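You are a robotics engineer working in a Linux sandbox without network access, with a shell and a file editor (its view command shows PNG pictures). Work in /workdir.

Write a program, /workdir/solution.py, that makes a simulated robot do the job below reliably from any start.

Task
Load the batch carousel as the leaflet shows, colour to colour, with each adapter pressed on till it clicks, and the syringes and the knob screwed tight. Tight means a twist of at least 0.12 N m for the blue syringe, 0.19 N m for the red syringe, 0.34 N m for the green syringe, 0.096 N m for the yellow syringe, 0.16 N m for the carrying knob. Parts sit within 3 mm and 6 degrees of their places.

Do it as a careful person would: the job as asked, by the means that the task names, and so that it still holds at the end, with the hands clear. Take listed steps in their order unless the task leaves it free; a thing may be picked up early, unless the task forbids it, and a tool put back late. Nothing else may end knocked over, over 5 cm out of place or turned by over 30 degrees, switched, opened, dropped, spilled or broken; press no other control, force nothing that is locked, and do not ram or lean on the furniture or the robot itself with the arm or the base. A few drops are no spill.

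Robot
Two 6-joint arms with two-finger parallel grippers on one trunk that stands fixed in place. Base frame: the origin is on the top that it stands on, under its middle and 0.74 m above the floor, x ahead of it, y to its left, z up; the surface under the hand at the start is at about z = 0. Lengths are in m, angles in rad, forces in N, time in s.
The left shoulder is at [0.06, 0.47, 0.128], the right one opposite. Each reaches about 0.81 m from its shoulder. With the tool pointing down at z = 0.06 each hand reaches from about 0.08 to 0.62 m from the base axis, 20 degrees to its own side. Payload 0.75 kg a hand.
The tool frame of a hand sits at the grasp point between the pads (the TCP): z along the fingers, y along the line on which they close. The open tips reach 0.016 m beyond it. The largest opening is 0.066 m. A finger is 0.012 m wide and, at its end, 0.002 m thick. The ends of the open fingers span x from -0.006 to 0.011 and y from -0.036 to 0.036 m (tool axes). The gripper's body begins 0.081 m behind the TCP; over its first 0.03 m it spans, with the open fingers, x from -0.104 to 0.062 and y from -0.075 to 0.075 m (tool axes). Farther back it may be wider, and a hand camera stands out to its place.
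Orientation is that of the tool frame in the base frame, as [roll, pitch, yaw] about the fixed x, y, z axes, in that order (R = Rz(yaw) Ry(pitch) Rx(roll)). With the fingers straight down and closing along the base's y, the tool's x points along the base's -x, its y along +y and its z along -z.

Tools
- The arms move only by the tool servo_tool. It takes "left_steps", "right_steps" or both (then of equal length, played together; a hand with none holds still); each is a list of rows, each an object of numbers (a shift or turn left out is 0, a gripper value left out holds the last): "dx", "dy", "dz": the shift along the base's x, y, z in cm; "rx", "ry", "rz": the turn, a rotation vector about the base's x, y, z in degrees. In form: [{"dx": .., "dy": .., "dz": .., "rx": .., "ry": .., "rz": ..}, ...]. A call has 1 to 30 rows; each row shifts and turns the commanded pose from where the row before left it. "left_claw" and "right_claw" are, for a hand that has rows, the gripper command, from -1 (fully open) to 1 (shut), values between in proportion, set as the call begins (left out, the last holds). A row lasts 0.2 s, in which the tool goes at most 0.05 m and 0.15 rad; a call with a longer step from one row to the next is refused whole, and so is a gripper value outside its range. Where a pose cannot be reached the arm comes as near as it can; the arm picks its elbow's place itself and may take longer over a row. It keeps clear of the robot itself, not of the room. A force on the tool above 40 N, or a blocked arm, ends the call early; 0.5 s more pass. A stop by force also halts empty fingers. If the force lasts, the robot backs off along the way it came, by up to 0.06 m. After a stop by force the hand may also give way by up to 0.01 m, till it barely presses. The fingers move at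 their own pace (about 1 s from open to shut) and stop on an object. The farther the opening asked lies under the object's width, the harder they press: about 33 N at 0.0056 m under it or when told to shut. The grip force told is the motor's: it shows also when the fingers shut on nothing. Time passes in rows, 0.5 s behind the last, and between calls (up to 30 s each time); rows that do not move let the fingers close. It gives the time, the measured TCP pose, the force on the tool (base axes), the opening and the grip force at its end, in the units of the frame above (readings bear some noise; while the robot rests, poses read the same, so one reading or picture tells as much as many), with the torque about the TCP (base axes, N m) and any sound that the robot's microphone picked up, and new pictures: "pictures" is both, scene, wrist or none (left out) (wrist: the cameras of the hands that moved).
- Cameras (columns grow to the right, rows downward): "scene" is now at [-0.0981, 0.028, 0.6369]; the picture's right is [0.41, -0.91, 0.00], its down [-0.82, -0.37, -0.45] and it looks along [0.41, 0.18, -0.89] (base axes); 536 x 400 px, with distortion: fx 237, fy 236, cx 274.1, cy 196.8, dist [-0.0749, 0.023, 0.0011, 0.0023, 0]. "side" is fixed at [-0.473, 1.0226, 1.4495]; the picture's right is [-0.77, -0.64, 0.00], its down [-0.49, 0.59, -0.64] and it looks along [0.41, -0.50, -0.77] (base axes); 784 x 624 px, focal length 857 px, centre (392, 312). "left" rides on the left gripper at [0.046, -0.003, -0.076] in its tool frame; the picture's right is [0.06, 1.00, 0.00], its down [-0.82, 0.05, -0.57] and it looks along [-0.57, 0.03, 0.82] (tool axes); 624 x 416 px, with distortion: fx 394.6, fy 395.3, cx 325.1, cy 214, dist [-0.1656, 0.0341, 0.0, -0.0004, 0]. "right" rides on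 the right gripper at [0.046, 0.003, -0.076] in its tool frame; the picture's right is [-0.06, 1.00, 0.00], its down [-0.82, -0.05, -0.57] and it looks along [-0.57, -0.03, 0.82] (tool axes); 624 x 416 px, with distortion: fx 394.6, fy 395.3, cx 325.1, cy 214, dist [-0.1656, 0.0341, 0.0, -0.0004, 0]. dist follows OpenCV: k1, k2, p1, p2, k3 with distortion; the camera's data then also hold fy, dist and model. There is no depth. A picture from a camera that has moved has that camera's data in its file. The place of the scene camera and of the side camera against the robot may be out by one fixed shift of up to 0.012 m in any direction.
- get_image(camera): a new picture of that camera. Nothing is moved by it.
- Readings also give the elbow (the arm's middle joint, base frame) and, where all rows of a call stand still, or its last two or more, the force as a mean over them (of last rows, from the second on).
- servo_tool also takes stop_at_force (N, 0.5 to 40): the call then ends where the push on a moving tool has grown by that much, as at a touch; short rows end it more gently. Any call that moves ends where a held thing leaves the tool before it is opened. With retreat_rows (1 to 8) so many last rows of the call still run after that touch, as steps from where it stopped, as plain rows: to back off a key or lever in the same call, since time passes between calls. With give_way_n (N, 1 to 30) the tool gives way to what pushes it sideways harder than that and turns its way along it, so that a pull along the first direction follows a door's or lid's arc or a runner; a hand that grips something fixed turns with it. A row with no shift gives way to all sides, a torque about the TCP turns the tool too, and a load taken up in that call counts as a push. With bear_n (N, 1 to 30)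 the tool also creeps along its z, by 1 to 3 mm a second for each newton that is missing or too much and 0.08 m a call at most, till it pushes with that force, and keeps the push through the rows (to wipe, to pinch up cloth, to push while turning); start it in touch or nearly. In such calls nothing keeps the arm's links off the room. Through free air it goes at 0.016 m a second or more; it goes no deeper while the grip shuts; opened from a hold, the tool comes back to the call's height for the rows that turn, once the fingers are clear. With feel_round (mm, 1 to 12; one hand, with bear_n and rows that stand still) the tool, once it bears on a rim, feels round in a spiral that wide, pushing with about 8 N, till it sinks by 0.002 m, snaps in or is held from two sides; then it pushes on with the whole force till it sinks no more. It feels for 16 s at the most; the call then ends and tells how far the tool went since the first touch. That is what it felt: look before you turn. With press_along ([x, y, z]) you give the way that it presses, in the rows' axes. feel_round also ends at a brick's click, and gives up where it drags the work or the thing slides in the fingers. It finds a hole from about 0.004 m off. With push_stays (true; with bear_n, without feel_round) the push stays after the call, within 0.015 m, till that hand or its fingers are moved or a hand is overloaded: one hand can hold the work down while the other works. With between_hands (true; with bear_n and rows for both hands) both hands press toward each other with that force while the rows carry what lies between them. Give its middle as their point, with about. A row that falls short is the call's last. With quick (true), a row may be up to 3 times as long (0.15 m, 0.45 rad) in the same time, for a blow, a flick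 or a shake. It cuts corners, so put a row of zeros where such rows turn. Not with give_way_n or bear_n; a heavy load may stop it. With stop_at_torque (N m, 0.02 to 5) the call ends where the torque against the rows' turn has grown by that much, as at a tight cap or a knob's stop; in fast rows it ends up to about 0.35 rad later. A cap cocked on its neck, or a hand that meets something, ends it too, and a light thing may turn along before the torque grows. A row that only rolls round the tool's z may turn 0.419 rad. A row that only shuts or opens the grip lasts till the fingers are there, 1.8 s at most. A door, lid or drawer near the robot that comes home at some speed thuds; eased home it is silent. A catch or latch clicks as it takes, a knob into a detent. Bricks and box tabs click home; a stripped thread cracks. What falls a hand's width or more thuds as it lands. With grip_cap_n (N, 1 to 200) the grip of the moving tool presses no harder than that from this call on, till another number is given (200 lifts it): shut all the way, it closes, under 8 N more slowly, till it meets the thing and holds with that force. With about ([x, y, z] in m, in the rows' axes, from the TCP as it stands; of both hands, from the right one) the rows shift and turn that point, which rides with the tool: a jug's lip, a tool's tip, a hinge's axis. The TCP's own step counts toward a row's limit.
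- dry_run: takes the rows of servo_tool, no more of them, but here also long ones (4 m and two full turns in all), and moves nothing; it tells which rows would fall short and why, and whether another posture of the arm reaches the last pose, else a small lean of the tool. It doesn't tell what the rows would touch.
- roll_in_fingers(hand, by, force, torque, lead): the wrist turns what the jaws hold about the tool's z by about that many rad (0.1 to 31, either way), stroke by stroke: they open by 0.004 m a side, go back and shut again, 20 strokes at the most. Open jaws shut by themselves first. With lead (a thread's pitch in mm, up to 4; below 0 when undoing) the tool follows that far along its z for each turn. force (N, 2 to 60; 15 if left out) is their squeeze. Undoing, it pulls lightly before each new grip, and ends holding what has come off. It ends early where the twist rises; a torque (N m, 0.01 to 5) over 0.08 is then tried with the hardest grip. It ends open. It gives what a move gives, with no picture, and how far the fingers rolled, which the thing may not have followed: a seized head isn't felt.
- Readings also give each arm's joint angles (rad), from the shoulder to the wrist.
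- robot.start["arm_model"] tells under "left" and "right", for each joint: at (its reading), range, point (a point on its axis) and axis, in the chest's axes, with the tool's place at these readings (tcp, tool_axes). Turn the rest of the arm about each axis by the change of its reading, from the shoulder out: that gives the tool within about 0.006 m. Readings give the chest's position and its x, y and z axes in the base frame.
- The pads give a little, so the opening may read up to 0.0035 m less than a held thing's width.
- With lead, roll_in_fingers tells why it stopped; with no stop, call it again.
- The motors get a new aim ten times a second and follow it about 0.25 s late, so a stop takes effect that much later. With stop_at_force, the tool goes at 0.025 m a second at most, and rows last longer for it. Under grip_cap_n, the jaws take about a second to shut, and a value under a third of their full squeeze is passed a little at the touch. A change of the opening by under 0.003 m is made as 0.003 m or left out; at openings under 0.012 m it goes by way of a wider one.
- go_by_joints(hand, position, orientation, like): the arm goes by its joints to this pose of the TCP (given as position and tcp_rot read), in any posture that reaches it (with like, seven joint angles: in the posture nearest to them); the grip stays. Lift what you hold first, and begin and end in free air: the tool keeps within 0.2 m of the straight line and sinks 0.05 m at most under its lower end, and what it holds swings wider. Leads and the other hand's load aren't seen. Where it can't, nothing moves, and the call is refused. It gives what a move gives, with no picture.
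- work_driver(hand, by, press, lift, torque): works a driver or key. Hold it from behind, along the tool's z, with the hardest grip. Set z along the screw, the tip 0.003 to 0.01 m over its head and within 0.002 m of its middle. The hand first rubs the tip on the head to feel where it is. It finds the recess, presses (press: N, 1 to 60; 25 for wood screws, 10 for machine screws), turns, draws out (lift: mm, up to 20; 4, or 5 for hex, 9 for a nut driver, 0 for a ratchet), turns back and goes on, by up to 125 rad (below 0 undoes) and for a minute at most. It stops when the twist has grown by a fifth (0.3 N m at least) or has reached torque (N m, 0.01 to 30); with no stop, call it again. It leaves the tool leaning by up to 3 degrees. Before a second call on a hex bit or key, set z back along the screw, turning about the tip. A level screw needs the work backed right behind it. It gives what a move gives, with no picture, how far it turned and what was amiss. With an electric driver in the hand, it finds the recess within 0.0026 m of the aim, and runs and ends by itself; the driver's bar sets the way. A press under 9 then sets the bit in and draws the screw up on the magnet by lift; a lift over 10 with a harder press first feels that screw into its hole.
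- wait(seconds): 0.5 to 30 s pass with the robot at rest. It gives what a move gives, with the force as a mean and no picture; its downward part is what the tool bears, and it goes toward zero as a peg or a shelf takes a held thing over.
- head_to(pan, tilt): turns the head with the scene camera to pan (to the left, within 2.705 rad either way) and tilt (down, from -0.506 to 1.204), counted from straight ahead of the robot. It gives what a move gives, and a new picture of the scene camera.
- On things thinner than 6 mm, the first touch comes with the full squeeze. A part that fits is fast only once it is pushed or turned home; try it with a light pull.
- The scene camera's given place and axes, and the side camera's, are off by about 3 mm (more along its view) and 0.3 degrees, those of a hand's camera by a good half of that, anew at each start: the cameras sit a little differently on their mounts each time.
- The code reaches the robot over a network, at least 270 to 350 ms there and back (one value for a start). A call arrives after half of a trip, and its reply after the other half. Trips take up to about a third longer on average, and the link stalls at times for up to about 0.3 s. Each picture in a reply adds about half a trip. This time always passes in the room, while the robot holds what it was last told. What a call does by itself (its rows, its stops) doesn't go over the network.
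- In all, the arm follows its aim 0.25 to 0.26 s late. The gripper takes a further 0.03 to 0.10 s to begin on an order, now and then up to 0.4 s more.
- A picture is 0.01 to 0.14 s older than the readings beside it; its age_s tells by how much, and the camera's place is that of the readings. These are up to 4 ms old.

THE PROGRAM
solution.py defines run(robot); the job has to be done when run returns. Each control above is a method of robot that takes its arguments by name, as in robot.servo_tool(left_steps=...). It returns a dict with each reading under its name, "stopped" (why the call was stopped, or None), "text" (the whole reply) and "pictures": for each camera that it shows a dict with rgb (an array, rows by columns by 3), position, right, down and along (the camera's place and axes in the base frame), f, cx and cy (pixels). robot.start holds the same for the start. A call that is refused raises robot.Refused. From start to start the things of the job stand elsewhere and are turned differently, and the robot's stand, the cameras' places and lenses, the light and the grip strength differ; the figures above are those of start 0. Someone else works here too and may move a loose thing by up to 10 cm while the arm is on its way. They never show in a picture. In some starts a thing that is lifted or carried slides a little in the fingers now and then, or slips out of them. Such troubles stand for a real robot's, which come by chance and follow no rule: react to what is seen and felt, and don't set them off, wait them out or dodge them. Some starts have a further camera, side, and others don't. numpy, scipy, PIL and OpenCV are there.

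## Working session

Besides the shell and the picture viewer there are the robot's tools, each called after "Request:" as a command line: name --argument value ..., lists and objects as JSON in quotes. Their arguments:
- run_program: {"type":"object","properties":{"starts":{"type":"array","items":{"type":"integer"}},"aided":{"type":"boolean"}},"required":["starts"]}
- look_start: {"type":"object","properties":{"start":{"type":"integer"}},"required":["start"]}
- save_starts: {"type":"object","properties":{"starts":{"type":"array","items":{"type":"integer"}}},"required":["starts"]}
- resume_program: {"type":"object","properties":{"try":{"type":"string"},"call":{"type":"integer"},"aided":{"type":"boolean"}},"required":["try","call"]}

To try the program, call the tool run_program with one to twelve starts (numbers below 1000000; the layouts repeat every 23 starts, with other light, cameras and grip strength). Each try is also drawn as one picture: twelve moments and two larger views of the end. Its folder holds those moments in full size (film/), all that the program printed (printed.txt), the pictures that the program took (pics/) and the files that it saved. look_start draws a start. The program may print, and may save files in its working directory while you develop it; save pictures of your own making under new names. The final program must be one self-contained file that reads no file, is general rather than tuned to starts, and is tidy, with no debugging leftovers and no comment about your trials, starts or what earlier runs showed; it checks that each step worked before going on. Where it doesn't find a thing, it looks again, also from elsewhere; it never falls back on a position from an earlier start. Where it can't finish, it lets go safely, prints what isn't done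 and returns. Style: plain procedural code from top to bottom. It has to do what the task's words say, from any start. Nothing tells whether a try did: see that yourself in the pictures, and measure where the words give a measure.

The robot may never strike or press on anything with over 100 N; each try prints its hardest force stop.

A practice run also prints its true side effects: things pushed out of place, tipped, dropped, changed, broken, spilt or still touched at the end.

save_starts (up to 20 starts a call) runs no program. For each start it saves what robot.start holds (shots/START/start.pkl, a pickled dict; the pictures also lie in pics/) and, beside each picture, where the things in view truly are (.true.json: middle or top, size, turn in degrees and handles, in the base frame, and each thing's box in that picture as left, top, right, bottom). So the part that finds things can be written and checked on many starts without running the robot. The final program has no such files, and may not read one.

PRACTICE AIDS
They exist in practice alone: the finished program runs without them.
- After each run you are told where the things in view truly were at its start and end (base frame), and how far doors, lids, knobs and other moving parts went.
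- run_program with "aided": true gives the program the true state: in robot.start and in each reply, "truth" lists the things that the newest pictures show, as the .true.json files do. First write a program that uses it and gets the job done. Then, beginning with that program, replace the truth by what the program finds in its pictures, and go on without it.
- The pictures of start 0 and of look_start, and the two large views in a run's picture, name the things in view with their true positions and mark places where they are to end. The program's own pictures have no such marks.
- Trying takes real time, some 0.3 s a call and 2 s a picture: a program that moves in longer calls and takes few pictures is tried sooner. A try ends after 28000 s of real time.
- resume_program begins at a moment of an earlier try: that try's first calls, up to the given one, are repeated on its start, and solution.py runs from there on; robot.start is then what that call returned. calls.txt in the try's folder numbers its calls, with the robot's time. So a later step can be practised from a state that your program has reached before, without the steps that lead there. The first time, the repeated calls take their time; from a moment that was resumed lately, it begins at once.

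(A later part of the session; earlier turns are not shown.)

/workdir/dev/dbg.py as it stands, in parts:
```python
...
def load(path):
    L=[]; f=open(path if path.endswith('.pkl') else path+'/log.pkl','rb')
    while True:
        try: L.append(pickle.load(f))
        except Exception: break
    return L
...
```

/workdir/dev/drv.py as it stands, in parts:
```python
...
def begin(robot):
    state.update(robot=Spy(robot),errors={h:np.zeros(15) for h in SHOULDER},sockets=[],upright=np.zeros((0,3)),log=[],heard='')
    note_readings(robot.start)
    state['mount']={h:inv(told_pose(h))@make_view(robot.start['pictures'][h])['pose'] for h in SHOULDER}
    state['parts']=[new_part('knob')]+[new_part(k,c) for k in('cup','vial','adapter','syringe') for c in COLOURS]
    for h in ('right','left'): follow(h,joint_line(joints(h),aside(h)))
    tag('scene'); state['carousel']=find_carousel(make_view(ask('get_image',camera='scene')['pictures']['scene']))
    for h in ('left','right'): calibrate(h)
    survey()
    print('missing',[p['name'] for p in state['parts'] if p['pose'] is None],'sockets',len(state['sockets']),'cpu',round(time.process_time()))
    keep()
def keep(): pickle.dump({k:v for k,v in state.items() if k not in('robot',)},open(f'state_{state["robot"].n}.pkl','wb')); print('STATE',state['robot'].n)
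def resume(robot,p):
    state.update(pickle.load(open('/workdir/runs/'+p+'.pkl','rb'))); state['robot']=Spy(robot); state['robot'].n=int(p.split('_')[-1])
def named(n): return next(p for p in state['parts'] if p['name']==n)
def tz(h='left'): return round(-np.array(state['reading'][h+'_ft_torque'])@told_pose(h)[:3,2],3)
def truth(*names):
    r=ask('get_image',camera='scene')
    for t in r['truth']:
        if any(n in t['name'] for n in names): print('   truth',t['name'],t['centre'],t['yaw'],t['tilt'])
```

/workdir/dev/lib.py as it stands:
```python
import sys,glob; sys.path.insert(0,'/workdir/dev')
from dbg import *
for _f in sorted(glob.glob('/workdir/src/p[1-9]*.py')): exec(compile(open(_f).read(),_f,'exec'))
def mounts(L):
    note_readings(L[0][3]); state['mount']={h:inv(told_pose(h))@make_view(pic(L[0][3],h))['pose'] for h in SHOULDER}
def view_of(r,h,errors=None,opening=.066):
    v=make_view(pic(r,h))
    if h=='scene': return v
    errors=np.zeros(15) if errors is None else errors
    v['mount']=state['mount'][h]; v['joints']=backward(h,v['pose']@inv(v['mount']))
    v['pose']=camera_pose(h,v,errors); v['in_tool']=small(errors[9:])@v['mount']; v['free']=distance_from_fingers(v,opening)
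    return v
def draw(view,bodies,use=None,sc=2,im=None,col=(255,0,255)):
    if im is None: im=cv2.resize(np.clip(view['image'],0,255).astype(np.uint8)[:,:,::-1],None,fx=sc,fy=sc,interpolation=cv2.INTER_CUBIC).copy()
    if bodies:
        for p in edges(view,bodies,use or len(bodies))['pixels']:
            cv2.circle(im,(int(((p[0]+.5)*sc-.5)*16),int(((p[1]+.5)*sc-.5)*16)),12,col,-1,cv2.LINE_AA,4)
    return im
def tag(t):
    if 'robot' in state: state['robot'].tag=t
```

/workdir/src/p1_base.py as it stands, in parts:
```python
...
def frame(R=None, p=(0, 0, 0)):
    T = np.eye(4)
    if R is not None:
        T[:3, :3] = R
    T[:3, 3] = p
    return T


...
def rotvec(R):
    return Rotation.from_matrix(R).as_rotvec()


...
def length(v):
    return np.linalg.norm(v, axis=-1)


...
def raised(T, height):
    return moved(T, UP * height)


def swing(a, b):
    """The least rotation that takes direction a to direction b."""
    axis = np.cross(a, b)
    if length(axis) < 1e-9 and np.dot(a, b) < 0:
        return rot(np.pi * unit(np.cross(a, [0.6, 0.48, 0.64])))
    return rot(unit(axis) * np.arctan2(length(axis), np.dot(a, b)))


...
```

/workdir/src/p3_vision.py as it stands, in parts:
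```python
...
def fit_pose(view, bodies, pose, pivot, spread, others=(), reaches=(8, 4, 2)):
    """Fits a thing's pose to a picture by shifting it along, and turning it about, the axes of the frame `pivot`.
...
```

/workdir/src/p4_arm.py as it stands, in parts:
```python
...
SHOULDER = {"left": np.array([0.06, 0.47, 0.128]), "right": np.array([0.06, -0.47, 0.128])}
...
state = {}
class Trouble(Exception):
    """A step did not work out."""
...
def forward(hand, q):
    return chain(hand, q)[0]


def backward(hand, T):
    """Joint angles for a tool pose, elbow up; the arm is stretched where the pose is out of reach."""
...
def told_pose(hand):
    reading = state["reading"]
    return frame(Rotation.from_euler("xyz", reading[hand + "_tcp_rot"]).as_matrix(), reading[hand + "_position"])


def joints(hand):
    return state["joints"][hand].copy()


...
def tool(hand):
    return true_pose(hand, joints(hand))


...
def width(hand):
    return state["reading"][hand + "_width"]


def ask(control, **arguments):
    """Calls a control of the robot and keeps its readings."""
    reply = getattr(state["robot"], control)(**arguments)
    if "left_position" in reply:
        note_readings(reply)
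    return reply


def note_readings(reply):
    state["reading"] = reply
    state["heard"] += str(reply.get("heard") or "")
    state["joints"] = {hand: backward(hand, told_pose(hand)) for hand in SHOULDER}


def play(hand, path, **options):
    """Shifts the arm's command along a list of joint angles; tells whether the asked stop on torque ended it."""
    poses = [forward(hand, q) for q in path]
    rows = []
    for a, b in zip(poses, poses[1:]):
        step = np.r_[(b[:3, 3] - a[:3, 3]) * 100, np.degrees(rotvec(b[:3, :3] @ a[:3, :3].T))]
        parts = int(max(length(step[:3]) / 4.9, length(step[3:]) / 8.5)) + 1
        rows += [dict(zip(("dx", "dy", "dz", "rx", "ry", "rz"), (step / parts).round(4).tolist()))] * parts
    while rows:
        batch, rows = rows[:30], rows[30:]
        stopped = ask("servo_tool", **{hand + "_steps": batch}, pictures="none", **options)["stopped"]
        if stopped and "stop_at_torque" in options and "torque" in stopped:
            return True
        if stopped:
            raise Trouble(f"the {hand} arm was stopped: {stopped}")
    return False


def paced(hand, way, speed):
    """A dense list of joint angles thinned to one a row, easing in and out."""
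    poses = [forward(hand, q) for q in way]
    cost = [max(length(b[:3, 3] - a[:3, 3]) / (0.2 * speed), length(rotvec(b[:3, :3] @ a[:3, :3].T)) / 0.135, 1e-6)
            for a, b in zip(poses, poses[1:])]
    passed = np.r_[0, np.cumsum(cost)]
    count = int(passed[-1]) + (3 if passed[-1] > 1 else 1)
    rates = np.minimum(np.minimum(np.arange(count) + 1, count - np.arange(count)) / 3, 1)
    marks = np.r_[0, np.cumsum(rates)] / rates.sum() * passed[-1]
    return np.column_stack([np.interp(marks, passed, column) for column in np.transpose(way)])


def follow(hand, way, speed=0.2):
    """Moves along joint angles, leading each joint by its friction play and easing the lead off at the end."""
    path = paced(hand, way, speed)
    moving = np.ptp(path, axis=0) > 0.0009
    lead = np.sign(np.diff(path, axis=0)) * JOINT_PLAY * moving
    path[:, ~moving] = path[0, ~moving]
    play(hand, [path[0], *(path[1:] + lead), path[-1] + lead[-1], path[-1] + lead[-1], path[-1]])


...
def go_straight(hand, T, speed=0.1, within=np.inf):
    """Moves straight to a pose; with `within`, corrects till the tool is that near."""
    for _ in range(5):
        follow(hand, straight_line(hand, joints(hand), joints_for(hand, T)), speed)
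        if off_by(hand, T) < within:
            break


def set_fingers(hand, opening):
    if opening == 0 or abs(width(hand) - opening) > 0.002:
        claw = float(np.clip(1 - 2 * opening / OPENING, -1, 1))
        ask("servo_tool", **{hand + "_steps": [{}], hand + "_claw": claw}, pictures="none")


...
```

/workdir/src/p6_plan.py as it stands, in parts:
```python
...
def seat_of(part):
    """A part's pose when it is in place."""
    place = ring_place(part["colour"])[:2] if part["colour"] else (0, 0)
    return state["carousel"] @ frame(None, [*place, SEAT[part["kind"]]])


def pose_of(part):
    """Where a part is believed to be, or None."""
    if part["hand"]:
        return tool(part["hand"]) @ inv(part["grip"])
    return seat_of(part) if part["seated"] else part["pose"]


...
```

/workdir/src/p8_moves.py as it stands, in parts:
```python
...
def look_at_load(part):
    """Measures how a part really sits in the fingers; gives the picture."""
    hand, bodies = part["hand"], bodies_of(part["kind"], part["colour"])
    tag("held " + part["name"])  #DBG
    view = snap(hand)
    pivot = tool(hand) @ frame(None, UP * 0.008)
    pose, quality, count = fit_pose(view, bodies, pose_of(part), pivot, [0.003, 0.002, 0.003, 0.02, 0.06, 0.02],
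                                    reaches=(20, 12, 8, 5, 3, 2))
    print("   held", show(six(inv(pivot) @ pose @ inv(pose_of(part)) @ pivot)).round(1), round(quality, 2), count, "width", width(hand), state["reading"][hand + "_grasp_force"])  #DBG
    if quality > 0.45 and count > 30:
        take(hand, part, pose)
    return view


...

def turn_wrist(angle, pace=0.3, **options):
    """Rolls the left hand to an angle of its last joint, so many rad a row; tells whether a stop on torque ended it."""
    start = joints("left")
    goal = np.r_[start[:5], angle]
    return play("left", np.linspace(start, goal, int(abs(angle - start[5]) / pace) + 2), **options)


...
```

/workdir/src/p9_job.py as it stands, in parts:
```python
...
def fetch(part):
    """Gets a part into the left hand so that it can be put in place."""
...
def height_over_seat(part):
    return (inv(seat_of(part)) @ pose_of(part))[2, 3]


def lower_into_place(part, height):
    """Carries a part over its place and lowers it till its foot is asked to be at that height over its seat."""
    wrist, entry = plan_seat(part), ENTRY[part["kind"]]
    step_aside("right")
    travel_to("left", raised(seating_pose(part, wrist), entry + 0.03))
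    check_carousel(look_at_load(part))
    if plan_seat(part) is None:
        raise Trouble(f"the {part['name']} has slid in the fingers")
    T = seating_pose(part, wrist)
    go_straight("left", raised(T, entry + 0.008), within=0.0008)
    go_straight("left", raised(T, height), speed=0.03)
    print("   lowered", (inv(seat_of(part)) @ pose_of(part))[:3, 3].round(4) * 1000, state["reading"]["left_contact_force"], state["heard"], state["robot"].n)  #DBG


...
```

View /workdir/v/m.png

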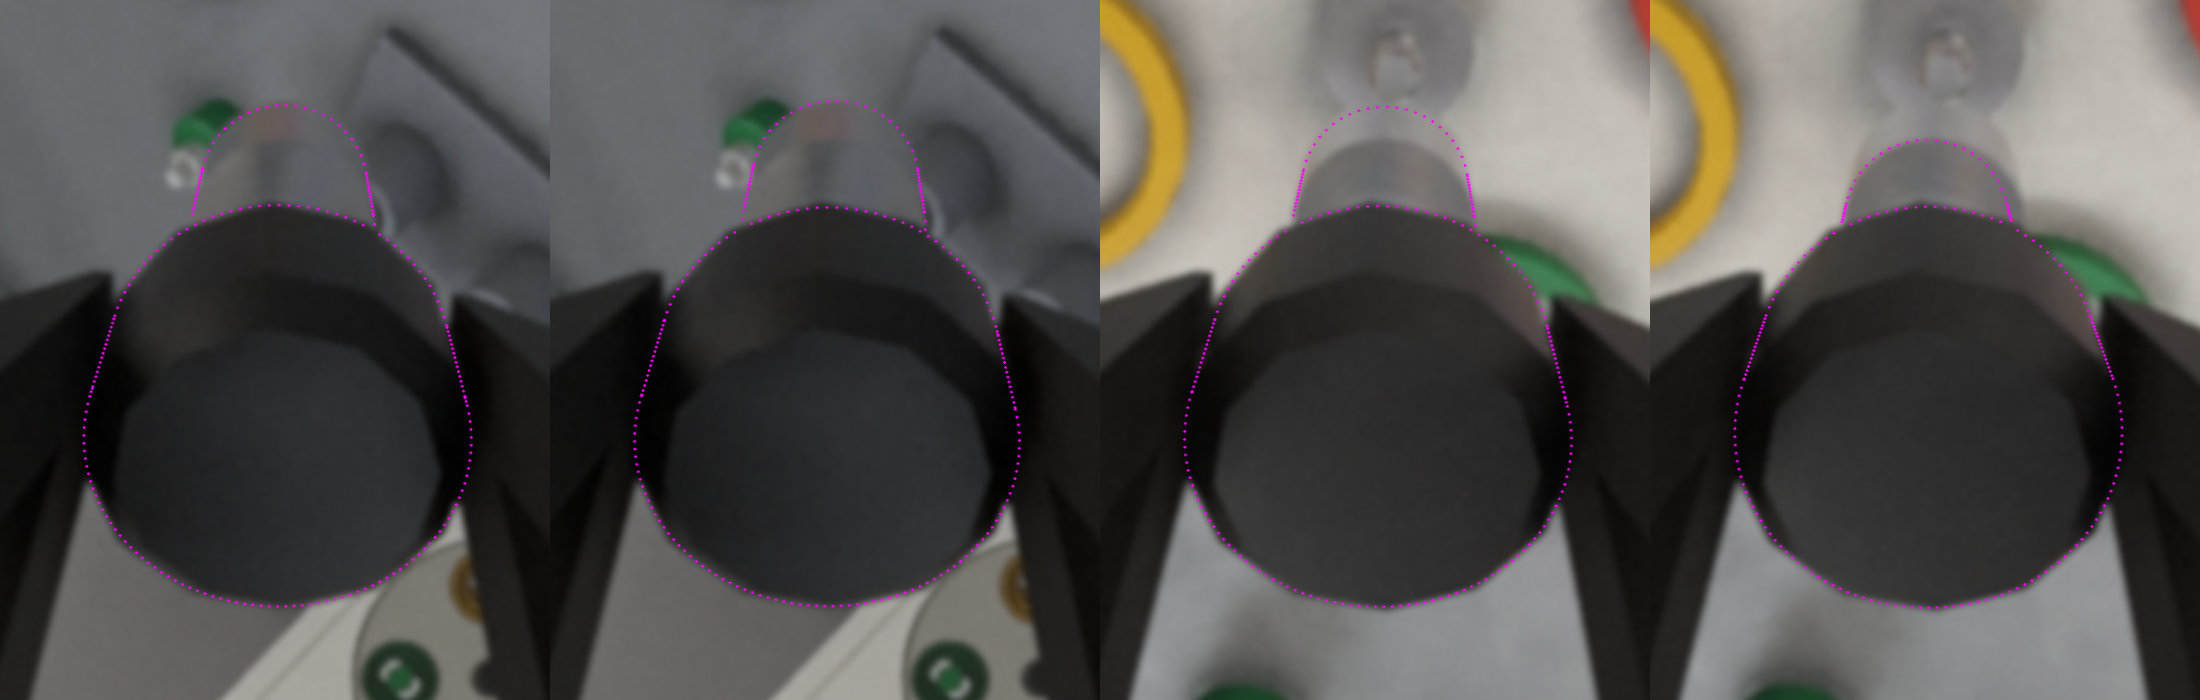

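```bash
cd /workdir; python3 - <<'E'
p='src/p8_moves.py'; s=open(p).read()
a=s.index("    pivot = tool(hand) @ frame(None, UP * 0.008)"); b=s.index("    print(\"   held\"")
s=s[:a]+'''    pivot = tool(hand) @ frame(None, UP * 0.008)
    kept = fit_pose(view, bodies, pose_of(part), pivot, [0.002] * 3 + [0.008, 0.008, 0.004], reaches=(6, 4, 2))
    slid = fit_pose(view, bodies, pose_of(part), pivot, [0.004, 0.002, 0.004, 0.01, 0.08, 0.01], reaches=(24, 14, 8, 5, 3, 2))
    pose, quality, count = slid if slid[1] > kept[1] + 0.08 else kept
'''+s[b:]
s=s.replace('''round(quality, 2), count, "width"''','''round(kept[1], 2), round(slid[1], 2), count, "width"''')
open(p,'w').write(s)
E
```

```text
(no output)
```

Request:
resume_program --try "018_start12" --call 101 --aided true

```text
start 12: the program ran to its end; ended at 361 s after 47 calls; force stops 0; side effects: tc knob is still touched; picture: runs/020_start12/film.png
truly, at the start (base frame, m): batch carousel middle [0.274, 0.194, 0.024], turned 86.0 degrees; blue vial cup middle [0.434, 0.247, 0.012], turned -87.0 degrees; blue vial middle [0.419, 0.44, 0.029], turned -79.0 degrees; red vial cup middle [0.32, 0.348, 0.012], turned 36.0 degrees; red vial middle [0.492, 0.463, 0.029], turned 150.0 degrees; green vial cup middle [0.291, 0.438, 0.012], turned 57.0 degrees; green vial middle [0.225, 0.371, 0.029], turned 46.0 degrees; yellow vial cup middle [0.098, 0.329, 0.012], turned 172.0 degrees; yellow vial middle [0.414, 0.351, 0.029], turned -174.0 degrees; blue vial adapter middle [0.187, -0.111, 0.015], turned 46.0 degrees; blue syringe middle [0.389, -0.159, 0.009], turned 54.0 degrees; red vial adapter middle [0.309, -0.027, 0.015], turned 179.0 degrees; red syringe middle [0.319, -0.152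, 0.012], turned 26.0 degrees; green vial adapter middle [0.481, -0.146, 0.015], turned 23.0 degrees; green syringe middle [0.429, 0.148, 0.009], turned 71.0 degrees; yellow vial adapter middle [0.082, 0.159, 0.015], turned -96.0 degrees
truly, at the end (base frame, m): batch carousel middle [0.275, 0.2, 0.024], turned 85.0 degrees; blue vial cup middle [0.434, 0.247, 0.012], turned -87.0 degrees; blue vial middle [0.419, 0.44, 0.029], turned -79.0 degrees; red vial cup middle [0.32, 0.348, 0.012], turned 36.0 degrees; red vial middle [0.492, 0.463, 0.029], turned 150.0 degrees; green vial cup middle [0.291, 0.438, 0.012], turned 57.0 degrees; green vial middle [0.225, 0.371, 0.029], turned 46.0 degrees; yellow vial cup middle [0.098, 0.329, 0.012], turned 172.0 degrees; yellow vial middle [0.414, 0.351, 0.029], turned -174.0 degrees; blue vial adapter middle [0.187, -0.111, 0.015], turned 46.0 degrees; blue syringe middle [0.389, -0.159, 0.009], turned 54.0 degrees; red vial adapter middle [0.309, -0.027, 0.015], turned 179.0 degrees; red syringe middle [0.319, -0.152, 0.012], turned 26.0 degrees; green vial adapter middle [0.481, -0.146, 0.015], turned 23.0 degrees; green syringe middle [0.429, 0.148, 0.009], turned 71.0 degrees; yellow vial adapter middle [0.082, 0.159, 0.015], turned -96.0 degrees
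e
STATE 108
turn 109 -111.0 [-2.8  0.9  8.4] -0.0 [1.4, -3.8, 3.6] 0.0285 None None
turn 110 -55.0 [-0.7  2.2  7.5] 0.089 [-3.2, 3.7, -0.2] 0.0285 None None
turn 111 1.0 [0.6 0.6 6.4] 0.007 [-6.0, 5.8, 0.0] 0.0285 None None
turn 112 56.0 [0.7 0.1 6.8] -0.004 [-4.8, 5.8, 0.0] 0.0285 None None
turn 113 111.0 [-0.1 -0.6  7.1] -0.059 [-2.3, 5.0, -0.1] 0.0285 None None
turn 114 167.0 [-0.7  1.3  6.5] -0.002 [-3.2, 6.1, -0.9] 0.0285 None None
   truth batch carousel [0.274, 0.194, 0.024] 86.0 0
   held [-0.  -0.   0.1  0.  -0.6  0. ] 0.84 0.86 138 width 0.0285 32.9
open 119 -166.0 [-1.8  4.5  6.1] 0.004 [3.0, -2.6, -0.8] 0.0406 None None
shut 120 -166.0 [-1.6  4.3  6.1] -0.059 [0.7, 0.0, 0.5] 0.0285 None None
turn 121 -110.0 [0.8 5.4 5.9] -0.053 [0.4, -1.8, -0.2] 0.0285 None None
turn 122 -56.0 [2.2 6.1 6.2] 0.087 [-4.3, 5.5, 0.5] 0.0281 None None
turn 123 1.0 [3.3 5.6 5.8] 0.104 [-5.9, 5.1, -0.9] 0.0285 None None
turn 124 56.0 [2.2 4.9 5.2] 0.012 [-5.5, 7.5, 0.4] 0.0289 None None
turn 125 111.0 [1.  7.6 4.8] 0.068 [-4.0, 5.0, 0.2] 0.0285 None None
turn 126 167.0 [ 0.5 12.9  5.7] 0.181 [-4.3, 4.6, -0.2] 0.0281 None None
   truth batch carousel [0.27, 0.196, 0.024] 82.0 0
   held [-2.3 -0.   1.2 -0.   0.1 -0. ] 0.53 0.34 134 width 0.0281 33.5
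open 131 -164.0 [ 0.8 12.2  2.5] 0.023 [8.6, -8.6, -0.4] 0.0402 None None
shut 132 -165.0 [-0.9 14.8  2.9] -0.012 [7.2, -10.7, -0.7] 0.0289 None None
turn 133 -111.0 [ 1.3 16.3  3.8] 0.041 [-4.5, 1.8, 0.1] 0.0289 None None
turn 134 -55.0 [ 1.8 15.4  3.4] 0.067 [-7.6, 7.0, -0.8] 0.0281 None None
turn 135 0.0 [ 3.6 14.5  3.7] 0.188 [-9.6, 10.9, -2.3] 0.0289 None None
turn 136 56.0 [ 1.3 12.4  3.9] 0.079 [-1.8, 4.8, -5.5] 0.0296 None None
turn 137 111.0 [ 1.6 19.4  3.7] 0.119 [-2.2, 3.5, -7.3] 0.0289 None None
turn 138 166.0 [ 1.7 25.   6.9] 0.265 [-5.9, 4.4, -1.4] 0.0285 None None
   truth batch carousel [0.265, 0.197, 0.026] 79.0 1
   held [-3.6 -0.4  1.9  0.2  4.3 -0. ] 0.4 0.52 147 width 0.0285 33.3
open 143 -166.0 [-0.8 22.3  3.4] 0.038 [8.8, -10.0, -0.3] 0.0406 None None
shut 144 -166.0 [-4.4 25.7  4.3] 0.054 [6.7, -10.2, 1.7] 0.0285 None None
turn 145 -111.0 [-5.2 27.6  5.2] 0.073 [-1.2, -1.7, -0.2] 0.0281 None None
turn 146 -65.0 [ 0.8 30.5  7.2] -0.227 [3.1, -2.3, 4.6] 0.025 None stopped in row 10 (left hand): the torque grew by the amount asked; the commanded pose is now the measured one
   truth batch carousel [0.275, 0.2, 0.024] 84.0 0
   held [ 0.4 -0.4  0.1  0.   0.   0. ] 0.07 0.07 130 width 0.025 33.0
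STATE 148
```

```bash
cd /workdir; cat > dev/b5.py <<'E'
from drv import *
L=load('runs/018_start12')[:102]+load('runs/020_start12')[1:]; state['heard']=''
note_readings(L[0][3]); C={h:told_pose(h) for h in SHOULDER}
for n,(name,tg,k,r) in enumerate(L):
    if name!='servo_tool': continue
    note_readings(r)
    for h in SHOULDER:
        if h+'_steps' not in k: continue
        for row in k[h+'_steps']:
            C[h]=frame(rot(np.radians([row.get(a,0) for a in('rx','ry','rz')]))@C[h][:3,:3],C[h][:3,3]+np.array([row.get(a,0) for a in('dx','dy','dz')])/100)
        if h=='left' and (n<30 or n>96 and n<128 or n%5==0): print(n,tg,len(k[h+'_steps']),((backward(h,C[h])-joints(h))*1000).round(),((C[h][:3,3]-told_pose(h)[:3,3])*1000).round(),r[h+'_contact_force'])
E
python3 dev/b5.py
```

```text
2  8 [-2. -4.  1.  6. -6. -3.] [0. 1. 1.] [-1.2, -0.8, -1.5]
4 scene 12 [ -1. -10.   2.   2.   3.   1.] [-1.  2.  2.] [1.2, -3.1, 0.7]
6 cal 8 [ 1. -7. -3.  5. -1.  2.] [2. 0. 3.] [-4.4, 4.3, -1.9]
8 cal 17 [-2. -9. -3. -9. -2.  9.] [-1. -2.  4.] [1.8, -1.5, -1.8]
10 cal 12 [  9. -10.  -4. -10.  -9.   7.] [ 2. -1.  4.] [-1.0, 4.8, -3.2]
12 cal 17 [-3.  3. -3.  3. -2. -4.] [ 1. -1.  0.] [1.0, 0.0, -0.6]
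14 cal 17 [ -5. -17.   8.   6. -20.  -1.] [ 1. -1.  3.] [-3.8, 2.1, -1.2]
16 cal 12 [ -2. -13.   5.  14. -15.  -9.] [ 2. -1.  4.] [0.3, 0.2, -0.9]
18 cal 24 [-7.  2. -7.  6.  1. -2.] [ 1. -0.  1.] [-2.0, 0.7, -0.7]
28 cal 8 [-3.  6. -5.  5.  0. -3.] [1. 0. 0.] [-1.4, -0.1, -0.8]
30 survey 8 [-2. -4. -4.  9.  5. -5.] [-0.  1.  2.] [4.2, -1.2, 1.5]
40 survey 9 [-10.  -7.  -0.   1.   2.  -5.] [-2.  1.  2.] [0.9, -0.7, -4.3]
85 meet knob 8 [  0. -14.  -0.  -9. -12.   9.] [-2. -1.  7.] [1.2, 0.0, -0.5]
95 meet knob 4 [  5. -16.  -1. -14. -12.  21.] [ 0. -0.  9.] [0.4, -5.8, 1.7]
97 meet knob 1 [  1. -17.  -0. -10.  -9.  15.] [-1. -0.  9.] [0.7, -5.7, 2.3]
103 held knob 18 [  3. -22.   8.  -5. -24.   7.] [ 1. -2.  5.] [3.6, -4.6, 0.2]
105 held knob 7 [  5. -16.   8.  -6. -25.   3.] [ 2. -2.  3.] [-4.9, 5.6, 0.0]
106 held knob 4 [  5. -15.   8.  -9. -24.  13.] [ 2. -2.  3.] [-2.8, 4.1, -0.2]
107 held knob 8 [  7. -10.  13.  -3. -23.   4.] [ 2.  1. -0.] [3.7, -5.3, 4.7]
108 held knob 4 [  8.  -6.  17.  -4. -21.   4.] [ 1.  2. -3.] [2.2, -3.5, 9.7]
109 held knob 10 [ 12.  -4.   5.  -9. -12.  16.] [ 3.  1. -0.] [1.4, -3.8, 3.6]
110 held knob 10 [11.  5. -8. -4. -1. 16.] [ 4. -0.  1.] [-3.2, 3.7, -0.2]
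111 held knob 10 [ -0.   4. -11.   6.   1.   1.] [ 3. -2.  2.] [-6.0, 5.8, 0.0]
112 held knob 10 [-5.  2. -7.  7. -8. -4.] [ 2. -3.  1.] [-4.8, 5.8, 0.0]
113 held knob 10 [ -8.  -4.   1.   2. -15.   2.] [-0. -4.  1.] [-2.3, 5.0, -0.1]
114 held knob 10 [ -2.  -8.   4.  -8. -17.   5.] [-0. -3.  2.] [-3.2, 6.1, -0.9]
117 held knob 1 [ -1.  -9.   6.  -8. -17.   1.] [-0. -2.  2.] [2.2, -2.3, 2.1]
118 held knob 30 [  9.   2. -10. -12.  -4.  10.] [ 3. -3.  2.] [-6.8, 8.0, -1.4]
119 held knob 10 [  7. -17.  14. -10. -26.   3.] [ 1. -1.  2.] [3.0, -2.6, -0.8]
120 held knob 1 [  6. -16.  13. -10. -26.   9.] [ 1. -1.  2.] [0.7, 0.0, 0.5]
121 held knob 10 [  8.  -3.  -4. -16.  -6.  13.] [ 2. -2.  2.] [0.4, -1.8, -0.2]
122 held knob 10 [  4.   8. -18.  -9.   6.  21.] [ 3. -3.  2.] [-4.3, 5.5, 0.5]
123 held knob 10 [ -2.   5. -15.  -5.  -1.   7.] [ 2. -5.  2.] [-5.9, 5.1, -0.9]
124 held knob 10 [ -7.  -1. -11.  -2.  -3.   0.] [ 0. -5.  3.] [-5.5, 7.5, 0.4]
125 held knob 10 [ -7. -10.  -2.   1. -14.  12.] [ 1. -4.  4.] [-4.0, 5.0, 0.2]
126 held knob 10 [  7. -11.   1. -11. -22.  21.] [ 3. -3.  3.] [-4.3, 4.6, -0.2]
130 held knob 30 [  8.  -5.  -0. -10.  -5.   0.] [ 2. -1.  2.] [5.4, -6.2, 2.2]
135 held knob 10 [  0.   3. -20. -11.  -3.  19.] [ 3. -6.  4.] [-9.6, 10.9, -2.3]
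145 held knob 10 [23. -9. -0. -4. -3. 23.] [7. 4. 3.] [-1.2, -1.7, -0.2]
```

```bash
cd /workdir; python3 - <<'E'
p='src/p4_arm.py'; s=open(p).read()
a=s.index("def play(hand, path"); b=s.index("def paced(")
s=s[:a]+'''def aimed(hand):
    """The joint angles that the arm is commanded to; it rests a little off them."""
    return backward(hand, state["aim"][hand])


def play(hand, path, **options):
    """Leads the arm's command through a list of joint angles; tells whether the asked stop on torque ended it."""
    rows = []
    for q in path:
        a, b = state["aim"][hand], forward(hand, q)
        step = np.r_[(b[:3, 3] - a[:3, 3]) * 100, np.degrees(rotvec(b[:3, :3] @ a[:3, :3].T))]
        count = int(max(length(step[:3]) / 4.9, length(step[3:]) / 8.5)) + 1
        rows += [dict(zip(("dx", "dy", "dz", "rx", "ry", "rz"), (step / count).tolist()))] * count
        state["aim"][hand] = b
    while rows:
        batch, rows = rows[:30], rows[30:]
        stopped = ask("servo_tool", **{hand + "_steps": batch}, pictures="none", **options)["stopped"]
        if stopped:
            state["aim"][hand] = told_pose(hand)
            if "stop_at_torque" in options and "torque" in stopped:
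                return True
            raise Trouble(f"the {hand} arm was stopped: {stopped}")
    return False


'''+s[b:]
s=s.replace('''    play(hand, [path[0], *(path[1:] + lead), path[-1] + lead[-1], path[-1] + lead[-1], path[-1]])''','''    path += aimed(hand) - path[0]
    play(hand, [*(path[1:] + lead), path[-1] + lead[-1], path[-1] + lead[-1], path[-1]])''')
open(p,'w').write(s)
p='src/p8_moves.py'; s=open(p).read()
s=s.replace('''    start = joints("left")
    goal = np.r_[start[:5], angle]
    return play("left", np.linspace(start, goal, int(abs(angle - start[5]) / pace) + 2), **options)''','''    start = aimed("left")
    path = np.linspace(start, np.r_[start[:5], angle], int(abs(angle - start[5]) / pace) + 2)
    return play("left", path[1:], **options)''')
s=s.replace("def turn_wrist(angle, pace=0.3,","def turn_wrist(angle, pace=0.14,")
open(p,'w').write(s)
p='dev/drv.py'; s=open(p).read()
s=s.replace('''    state['mount']=''','''    state['aim']={h:frame(swing(told_pose(h)[:3,2],-UP)@told_pose(h)[:3,:3],told_pose(h)[:3,3]) for h in SHOULDER}
    state['mount']=''')
open(p,'w').write(s)
E
python3 - <<'E'
import sys; sys.path.insert(0,'/workdir/dev')
from drv import *
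state['heard']=''
for s in range(0,23,2):
    note_readings(pickle.load(open(f'/workdir/shots/{s}/start.pkl','rb'))); print([(np.array(state['reading'][h+'_tcp_rot'])*1000).round() for h in SHOULDER],end='; ')
E
cat > solution.py <<'E'
import sys; sys.path.insert(0,'/workdir/dev')
from drv import *
def rep(t,k): 
    r=state['reading']; print(t,state['robot'].n,np.degrees(joints('left')[5]).round(),((inv(seat_of(k))@pose_of(k))[:3,3]*1000).round(1),tz(),r['left_contact_force'],width('left'),r.get('heard') or '',bool(r['stopped']))
def run(robot):
    begin(robot)
    k=named('knob'); fetch(k); lower_into_place(k,0.007)
    for i in range(3):
        go_straight('left',raised(tool('left'),-.003),speed=.03); rep('down',k)
        if state['reading']['left_contact_force'][2]>8: break
    keep()
    for s in range(4):
        for a in np.linspace(-2.9,2.9,4)[1:]:
            st=turn_wrist(a,.1,stop_at_torque=.08); rep('turn',k)
            if st: break
        if st: break
        set_fingers('left',.04); turn_wrist(-2.9); set_fingers('left',0); look_at_load(k)
    keep(); truth('carousel')
E
```

```text
[array([ 3138.,   -12., -3142.]), array([-3128.,    -7., -3140.])]; [array([ 3140.,   -10., -3140.]), array([-3140.,   -14., -3141.])]; [array([3140.,  -11., 3141.]), array([-3139.,   -14.,  3140.])]; [array([ 3138.,   -10., -3142.]), array([ 3140.,   -16., -3142.])]; [array([3138.,  -14., 3142.]), array([-3140.,   -14.,  3140.])]; [array([3138.,  -14., 3140.]), array([-3138.,   -14., -3141.])]; [array([3136.,  -12., 3140.]), array([-3140.,   -15., -3138.])]; [array([3141.,  -15., 3140.]), array([-3140.,   -14., -3140.])]; [array([3135.,  -10., 3138.]), array([-3138.,   -16., -3140.])]; [array([ 3136.,   -12., -3142.]), array([ 3140.,   -12., -3140.])]; [array([3137.,  -12.,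 3138.]), array([-3129.,    -9., -3138.])]; [array([3133.,  -10., 3141.]), array([-3126.,    -7., -3136.])]; 
```

Request:
run_program --starts '[14]' --aided true

```text
start 14: the program ran to its end; ended at 397 s after 151 calls; force stops 0; side effects: tc knob is still touched; picture: runs/021_start14/film.png
truly, at the start (base frame, m): batch carousel middle [0.29, 0.19, 0.024], turned -90.0 degrees; blue vial cup middle [0.236, 0.372, 0.012], turned -4.0 degrees; blue vial middle [0.371, 0.478, 0.029], turned -131.0 degrees; red vial cup middle [0.151, 0.309, 0.012], turned -94.0 degrees; red vial middle [0.44, 0.395, 0.029], turned -117.0 degrees; green vial cup middle [0.338, 0.392, 0.012], turned -98.0 degrees; green vial middle [0.002, 0.321, 0.029], turned 17.0 degrees; yellow vial cup middle [0.227, 0.488, 0.012], turned -116.0 degrees; yellow vial middle [0.472, 0.466, 0.029], turned 80.0 degrees; blue vial adapter middle [0.429, 0.284, 0.015], turned 125.0 degrees; blue syringe middle [0.372, -0.115, 0.016], turned -102.0 degrees; red vial adapter middle [0.538, -0.171, 0.015], turned 70.0 degrees; red syringe middle [0.124, -0.151, 0.009], turned 171.0 degrees; green vial adapter middle [0.094, 0.167, 0.015], turned 84.0 degrees; green syringe middle [0.118, 0.062, 0.009], turned -116.0 degrees; yellow vial adapter middle [0.284, -0.005, 0.015], turned 50.0 degrees
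truly, at the end (base frame, m): batch carousel middle [0.289, 0.191, 0.024], turned -89.0 degrees; blue vial cup middle [0.236, 0.372, 0.012], turned -4.0 degrees; blue vial middle [0.371, 0.478, 0.029], turned -131.0 degrees; red vial cup middle [0.151, 0.309, 0.012], turned -94.0 degrees; red vial middle [0.44, 0.395, 0.029], turned -117.0 degrees; green vial cup middle [0.338, 0.392, 0.012], turned -98.0 degrees; green vial middle [0.002, 0.321, 0.029], turned 17.0 degrees; yellow vial cup middle [0.227, 0.488, 0.012], turned -116.0 degrees; yellow vial middle [0.472, 0.466, 0.029], turned 80.0 degrees; blue vial adapter middle [0.429, 0.284, 0.015], turned 125.0 degrees; blue syringe middle [0.372, -0.115, 0.016], turned -102.0 degrees; red vial adapter middle [0.538, -0.171, 0.015], turned 70.0 degrees; red syringe middle [0.124, -0.151, 0.009], turned 171.0 degrees; green vial adapter middle [0.094, 0.167, 0.015], turned 84.0 degrees; green syringe middle [0.118, 0.062, 0.009], turned -116.0 degrees; yellow vial adapter middle [0.284, -0.005, 0.015], turned 50.0 degrees
calibrated left 7 0.91
calibrated right 4 0.21
missing [] sockets 4 cpu 25
STATE 67
   see knob [ 1.9  2.5 -0.2] 14.1 84.0 0.92 219
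   detour right 3 0.1 [17. 30.]
   see knob [-2.2  1.1  0.1] 14.3 85.0 0.79 179
   pick right cost 1.9 slant 36.0 open 25 72
   see knob [-0.1 -1.   1.7] 15.9 85.0 0.87 280
   held [-0.1  0.3 -0.5 -0.  -0.  -0. ] 0.78 0.77 214 width 0.0166 33.2
   meet [220. -38. 196.] [67. 64.] 0.26 88
   detour right 3 0.26 [ 19. 362.]
   held [0.1 0.  0.1 0.1 0.1 0.1] 0.83 0.81 226 width 0.0166 32.8
   detour left 3 0.1 [101.  52.]
   air [-0.9  1.3  5.7 -0.2 -0.1  0. ] 0.7 114
   air [-0.2  0.  -0.7  0.   0.1 -0. ] 0.65 165
   held [ 1.5 -1.7 -0.7 -0.3  0.2 -0. ] 0.92 0.92 139 width 0.0286 33.1
   held [-0.1 -0.  -0.1 -0.1 -0.   0. ] 0.88 0.88 139 width 0.0286 33.0
   carousel [-0.1  0.1 -0.1] 0.89 382
   lowered [-0.3  0.4  6.4] [-1.8, 1.4, -0.1]  116
down 117 -166.0 [-0.4  1.2  5. ] -0.084 [2.2, -0.6, 5.3] 0.0286  False
down 118 -166.0 [0.1 1.5 4.9] -0.031 [1.4, 0.0, 8.8] 0.0286  False
STATE 118
turn 119 -56.0 [-0.3  2.   4.4] 0.137 [-0.5, 3.8, 5.3] 0.0286  False
turn 120 55.0 [0.8 1.9 3.8] -0.019 [-3.4, 6.7, 0.9] 0.0286  False
turn 121 165.0 [0.4 1.  3.3] 0.124 [-0.9, 4.1, 1.4] 0.0286  False
   held [ 0.2 -0.  -2.1 -0.  -0.2  0. ] 0.89 0.89 140 width 0.0286 33.8
turn 127 -56.0 [-0.5  2.1  3.3] 0.147 [2.6, -0.5, 0.9] 0.0286  False
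turn 128 55.0 [0.6 2.1 3. ] -0.014 [-1.7, 5.2, 0.0] 0.0286  False
turn 129 165.0 [0.2 0.4 2.9] 0.051 [0.6, 0.4, 0.8] 0.0286  False
   held [ 0.1 -0.  -0.1 -0.1  0.1 -0. ] 0.91 0.9 142 width 0.0286 33.2
turn 135 -57.0 [-0.6  1.4  2.6] 0.101 [4.1, -5.2, 1.1] 0.0286  False
turn 136 54.0 [-0.3  1.3  2.4] 0.07 [-1.5, 4.5, -0.5] 0.0283  False
turn 137 165.0 [-0.2  0.1  2.1] 0.012 [0.6, 0.9, 0.5] 0.0283  False
   held [ 0.3 -0.   0.8 -0.   0.2 -0. ] 0.91 0.9 140 width 0.0285 33.2
turn 143 -56.0 [-1.5  0.8  1.6] -0.011 [-0.7, 2.8, 0.6] 0.0285  False
turn 144 55.0 [-0.6  1.2  1. ] 0.113 [-2.6, 4.6, -1.1] 0.0285  False
turn 145 165.0 [-0.  -0.1  0.9] 0.076 [-2.5, 4.5, -0.1] 0.0283  False
   held [-0.5  0.   0.9 -0.  -0.1  0. ] 0.88 0.88 139 width 0.0283 33.0
STATE 150
   truth batch carousel [0.289, 0.191, 0.024] -89.0 0
```

```bash
cd /workdir; cat > solution.py <<'E'
import sys; sys.path.insert(0,'/workdir/dev')
from drv import *
def rep(t,k): 
    r=state['reading']; print(t,state['robot'].n,np.degrees(joints('left')[5]).round(),((inv(seat_of(k))@pose_of(k))[:3,3]*1000).round(1),tz(),r['left_contact_force'],r.get('heard') or '',bool(r['stopped']),end=' ')
    print([t['yaw'] for t in ask('get_image',camera='scene')['truth'] if 'carousel' in t['name']])
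def run(robot):
    resume(robot,'021_start14/state_150')
    k=named('knob')
    for a in np.linspace(-2.9,2.9,14)[1:]:
        st=turn_wrist(a,.04,stop_at_torque=.08); rep('turn',k)
        if st: break
    keep()
    for i in range(8):
        turn_wrist(joints('left')[5]+.07,.02); rep('more',k)
E
```

```text
(no output)
```

Request:
resume_program --try "021_start14" --call 150 --aided true

```text
start 14: the program ran to its end; ended at 469 s after 42 calls; force stops 0; side effects: tc knob is still touched; picture: runs/022_start14/film.png
truly, at the start (base frame, m): batch carousel middle [0.29, 0.19, 0.024], turned -90.0 degrees; blue vial cup middle [0.236, 0.372, 0.012], turned -4.0 degrees; blue vial middle [0.371, 0.478, 0.029], turned -131.0 degrees; red vial cup middle [0.151, 0.309, 0.012], turned -94.0 degrees; red vial middle [0.44, 0.395, 0.029], turned -117.0 degrees; green vial cup middle [0.338, 0.392, 0.012], turned -98.0 degrees; green vial middle [0.002, 0.321, 0.029], turned 17.0 degrees; yellow vial cup middle [0.227, 0.488, 0.012], turned -116.0 degrees; yellow vial middle [0.472, 0.466, 0.029], turned 80.0 degrees; blue vial adapter middle [0.429, 0.284, 0.015], turned 125.0 degrees; blue syringe middle [0.372, -0.115, 0.016], turned -102.0 degrees; red vial adapter middle [0.538, -0.171, 0.015], turned 70.0 degrees; red syringe middle [0.124, -0.151, 0.009], turned 171.0 degrees; green vial adapter middle [0.094, 0.167, 0.015], turned 84.0 degrees; green syringe middle [0.118, 0.062, 0.009], turned -116.0 degrees; yellow vial adapter middle [0.284, -0.005, 0.015], turned 50.0 degrees
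truly, at the end (base frame, m): batch carousel middle [0.289, 0.191, 0.024], turned -89.0 degrees; blue vial cup middle [0.236, 0.372, 0.012], turned -4.0 degrees; blue vial middle [0.371, 0.478, 0.029], turned -131.0 degrees; red vial cup middle [0.151, 0.309, 0.012], turned -94.0 degrees; red vial middle [0.44, 0.395, 0.029], turned -117.0 degrees; green vial cup middle [0.338, 0.392, 0.012], turned -98.0 degrees; green vial middle [0.002, 0.321, 0.029], turned 17.0 degrees; yellow vial cup middle [0.227, 0.488, 0.012], turned -116.0 degrees; yellow vial middle [0.472, 0.466, 0.029], turned 80.0 degrees; blue vial adapter middle [0.429, 0.284, 0.015], turned 125.0 degrees; blue syringe middle [0.372, -0.115, 0.016], turned -102.0 degrees; red vial adapter middle [0.538, -0.171, 0.015], turned 70.0 degrees; red syringe middle [0.124, -0.151, 0.009], turned 171.0 degrees; green vial adapter middle [0.094, 0.167, 0.015], turned 84.0 degrees; green syringe middle [0.118, 0.062, 0.009], turned -116.0 degrees; yellow vial adapter middle [0.284, -0.005, 0.015], turned 50.0 degrees
turn 151 -142.0 [-1.3  0.5  0.6] 0.051 [0.3, -1.7, 0.3]  False [-89.0]
turn 153 -117.0 [-1.5  0.6  0.5] 0.12 [2.0, -2.4, 0.4]  False [-89.0]
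turn 155 -90.0 [-1.5  1.   0.4] 0.046 [-1.6, 2.6, 0.2]  False [-89.0]
turn 157 -66.0 [-1.7  0.9  0.3] 0.129 [0.4, 3.8, 0.0]  False [-89.0]
turn 159 -40.0 [-1.4  1.3  0.3] -0.014 [-2.6, 3.4, -0.1]  False [-89.0]
turn 161 -14.0 [-1.3  1.3  0.2] 0.02 [-1.2, 0.7, -0.1]  False [-89.0]
turn 163 11.0 [-1.1  1.3  0.1] 0.027 [-0.2, 1.4, 0.0]  False [-89.0]
turn 165 37.0 [-0.9  1.4  0. ] 0.102 [1.0, -0.7, 0.0]  False [-89.0]
turn 167 63.0 [-0.8  1.4 -0.1] 0.022 [-3.5, 5.9, -0.8]  False [-89.0]
turn 169 88.0 [-0.6  1.3 -0.2] 0.102 [2.1, -2.9, 0.6]  False [-89.0]
turn 171 113.0 [-0.3  1.  -0.2] 0.096 [1.4, -0.6, 0.1]  False [-89.0]
turn 173 139.0 [-0.3  0.3 -0.1] 0.05 [3.6, -2.8, -0.1]  False [-89.0]
turn 175 164.0 [-0.3 -0.  -0.4] 0.008 [0.6, 0.2, -0.3]  False [-89.0]
STATE 176
more 177 167.0 [-0.4 -0.  -0.5] 0.05 [1.6, -2.0, 0.5]  False [-89.0]
more 179 169.0 [-0.6  0.1 -0.5] 0.049 [-0.1, 2.7, 0.2]  False [-89.0]
more 181 171.0 [-0.6  0.1 -0.5] 0.075 [2.8, -2.7, -0.1]  False [-89.0]
more 183 173.0 [-0.6  0.1 -0.5] 0.066 [-1.5, 2.5, -0.2]  False [-89.0]
more 185 175.0 [-0.7  0.1 -0.5] 0.107 [0.1, 0.9, -0.3]  False [-89.0]
more 187 175.0 [-0.7  0.  -0.5] 0.126 [1.8, 0.8, 0.7]  False [-89.0]
more 189 175.0 [-0.9  0.2 -0.5] 0.076 [3.9, -1.4, 0.5]  False [-89.0]
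more 191 175.0 [-0.9  0.2 -0.5] 0.119 [2.2, 0.3, -0.2]  False [-89.0]
```

```bash
cd /workdir; cat > solution.py <<'E'
import sys; sys.path.insert(0,'/workdir/dev')
from drv import *
def rep(t,k): 
    r=state['reading']; h=r.get('heard') or ''; m=np.array([(ask('wait',seconds=.5),tz())[1] for _ in range(8)])
    print(t,state['robot'].n,np.degrees(joints('left')[5]).round(1),'lag',(aimed('left')-joints('left'))[5].round(3),m.mean().round(3),m.std().round(3),state['reading']['left_contact_force'],width('left'),h,end=' ')
    print([t['yaw'] for t in ask('get_image',camera='scene')['truth'] if 'carousel' in t['name']])
def run(robot):
    resume(robot,'022_start14/state_176')
    k=named('knob'); set_fingers('left',.04); turn_wrist(-1.); rep('open',k); set_fingers('left',0); rep('shut',k)
    for i in range(14):
        turn_wrist(aimed('left')[5]+.05,.025); rep('more',k)
    go_straight('left',raised(tool('left'),-.006),speed=.03)
    for i in range(5):
        turn_wrist(aimed('left')[5]+.05,.025); rep('push',k)
E
```

```text
(no output)
```

Request:
resume_program --try "022_start14" --call 176 --aided true

```text
start 14: the program ran to its end; ended at 742 s after 212 calls; force stops 0; side effects: tc knob is still touched; picture: runs/023_start14/film.png
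truly, at the start (base frame, m): batch carousel middle [0.29, 0.19, 0.024], turned -90.0 degrees; blue vial cup middle [0.236, 0.372, 0.012], turned -4.0 degrees; blue vial middle [0.371, 0.478, 0.029], turned -131.0 degrees; red vial cup middle [0.151, 0.309, 0.012], turned -94.0 degrees; red vial middle [0.44, 0.395, 0.029], turned -117.0 degrees; green vial cup middle [0.338, 0.392, 0.012], turned -98.0 degrees; green vial middle [0.002, 0.321, 0.029], turned 17.0 degrees; yellow vial cup middle [0.227, 0.488, 0.012], turned -116.0 degrees; yellow vial middle [0.472, 0.466, 0.029], turned 80.0 degrees; blue vial adapter middle [0.429, 0.284, 0.015], turned 125.0 degrees; blue syringe middle [0.372, -0.115, 0.016], turned -102.0 degrees; red vial adapter middle [0.538, -0.171, 0.015], turned 70.0 degrees; red syringe middle [0.124, -0.151, 0.009], turned 171.0 degrees; green vial adapter middle [0.094, 0.167, 0.015], turned 84.0 degrees; green syringe middle [0.118, 0.062, 0.009], turned -116.0 degrees; yellow vial adapter middle [0.284, -0.005, 0.015], turned 50.0 degrees
truly, at the end (base frame, m): batch carousel middle [0.289, 0.19, 0.024], turned -89.0 degrees; blue vial cup middle [0.236, 0.372, 0.012], turned -4.0 degrees; blue vial middle [0.371, 0.478, 0.029], turned -131.0 degrees; red vial cup middle [0.151, 0.309, 0.012], turned -94.0 degrees; red vial middle [0.44, 0.395, 0.029], turned -117.0 degrees; green vial cup middle [0.338, 0.392, 0.012], turned -98.0 degrees; green vial middle [0.002, 0.321, 0.029], turned 17.0 degrees; yellow vial cup middle [0.227, 0.488, 0.012], turned -116.0 degrees; yellow vial middle [0.472, 0.466, 0.029], turned 80.0 degrees; blue vial adapter middle [0.429, 0.284, 0.015], turned 125.0 degrees; blue syringe middle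 [0.372, -0.115, 0.016], turned -102.0 degrees; red vial adapter middle [0.538, -0.171, 0.015], turned 70.0 degrees; red syringe middle [0.124, -0.151, 0.009], turned 171.0 degrees; green vial adapter middle [0.094, 0.167, 0.015], turned 84.0 degrees; green syringe middle [0.118, 0.062, 0.009], turned -116.0 degrees; yellow vial adapter middle [0.284, -0.005, 0.015], turned 50.0 degrees
open 186 -57.8 lag 0.009 -0.06 0.02 [0.4, -1.2, -0.5] 0.0402  [-89.0]
shut 196 -58.3 lag 0.017 0.002 0.017 [-2.0, 2.4, -1.1] 0.0281  [-89.0]
more 206 -55.9 lag 0.026 0.084 0.035 [-0.6, 2.5, -0.3] 0.0281  [-89.0]
more 216 -53.1 lag 0.026 0.07 0.045 [0.8, -1.0, 0.2] 0.0282  [-89.0]
more 226 -50.0 lag 0.022 -0.033 0.021 [-2.9, 1.7, -0.1] 0.0281  [-89.0]
more 236 -47.0 lag 0.021 0.076 0.031 [-1.5, 2.6, 0.7] 0.0281  [-89.0]
more 246 -44.8 lag 0.032 0.088 0.021 [1.3, -1.0, 0.2] 0.0281  [-89.0]
more 256 -41.3 lag 0.021 -0.017 0.028 [0.8, -1.2, 0.7] 0.0281  [-89.0]
more 266 -39.1 lag 0.032 0.087 0.03 [0.1, 2.2, -0.5] 0.0281  [-89.0]
more 276 -35.4 lag 0.018 -0.039 0.025 [-0.6, 3.1, 0.2] 0.0281  [-89.0]
more 286 -32.8 lag 0.023 0.084 0.025 [-0.4, 1.4, 0.1] 0.0279  [-89.0]
more 296 -30.3 lag 0.028 0.087 0.012 [-0.9, 2.1, -0.7] 0.0279  [-89.0]
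more 306 -27.5 lag 0.03 0.086 0.028 [-1.3, 2.1, 0.1] 0.0279  [-89.0]
more 316 -24.7 lag 0.03 0.089 0.011 [1.2, -0.4, 0.2] 0.0279  [-89.0]
more 326 -21.5 lag 0.025 0.086 0.015 [2.3, -1.3, 0.5] 0.0279  [-89.0]
more 336 -18.9 lag 0.03 0.092 0.016 [0.9, -1.0, -0.6] 0.0279  [-89.0]
push 347 -15.6 lag 0.022 0.022 0.016 [-4.0, 5.4, 6.4] 0.0279  [-89.0]
push 357 -12.8 lag 0.023 0.021 0.008 [-2.1, 3.3, 10.5] 0.0279  [-89.0]
push 367 -9.8 lag 0.021 0.022 0.019 [-2.4, 3.2, 8.6] 0.0279  [-89.0]
push 377 -7.0 lag 0.021 0.01 0.018 [-5.2, 6.7, 7.4] 0.0279  [-89.0]
push 387 -3.7 lag 0.015 -0.004 0.026 [-2.4, 3.7, 6.1] 0.0279  [-89.0]
```

```bash
cd /workdir; cat > solution.py <<'E'
import sys; sys.path.insert(0,'/workdir/dev')
from drv import *
def lag(): return (aimed('left')-joints('left'))[5]
def rep(t,k): 
    r=state['reading']; h=r.get('heard') or ''; m=np.array([(ask('wait',seconds=.5),tz())[1] for _ in range(4)])
    print(t,state['robot'].n,np.degrees(joints('left')[5]).round(1),'lag',lag().round(3),m.mean().round(3),round(height_over_seat(k)*1000,1),width('left'),h,end=' ')
    print([t['yaw'] for t in ask('get_image',camera='scene')['truth'] if 'carousel' in t['name']])
def run(robot):
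    resume(robot,'022_start14/state_176')
    k=named('knob')
    for s in range(4):
        set_fingers('left',.04); turn_wrist(-2.9); set_fingers('left',0)
        while aimed('left')[5]<2.8:
            st=turn_wrist(min(aimed('left')[5]+1.1,2.9),.04,stop_at_torque=.08)
            if st: break
        rep('stroke',k)
        if st: break
    keep()
    for i in range(14):
        turn_wrist(aimed('left')[5]+.04,.02); rep('more',k)
E
```

```text
(no output)
```

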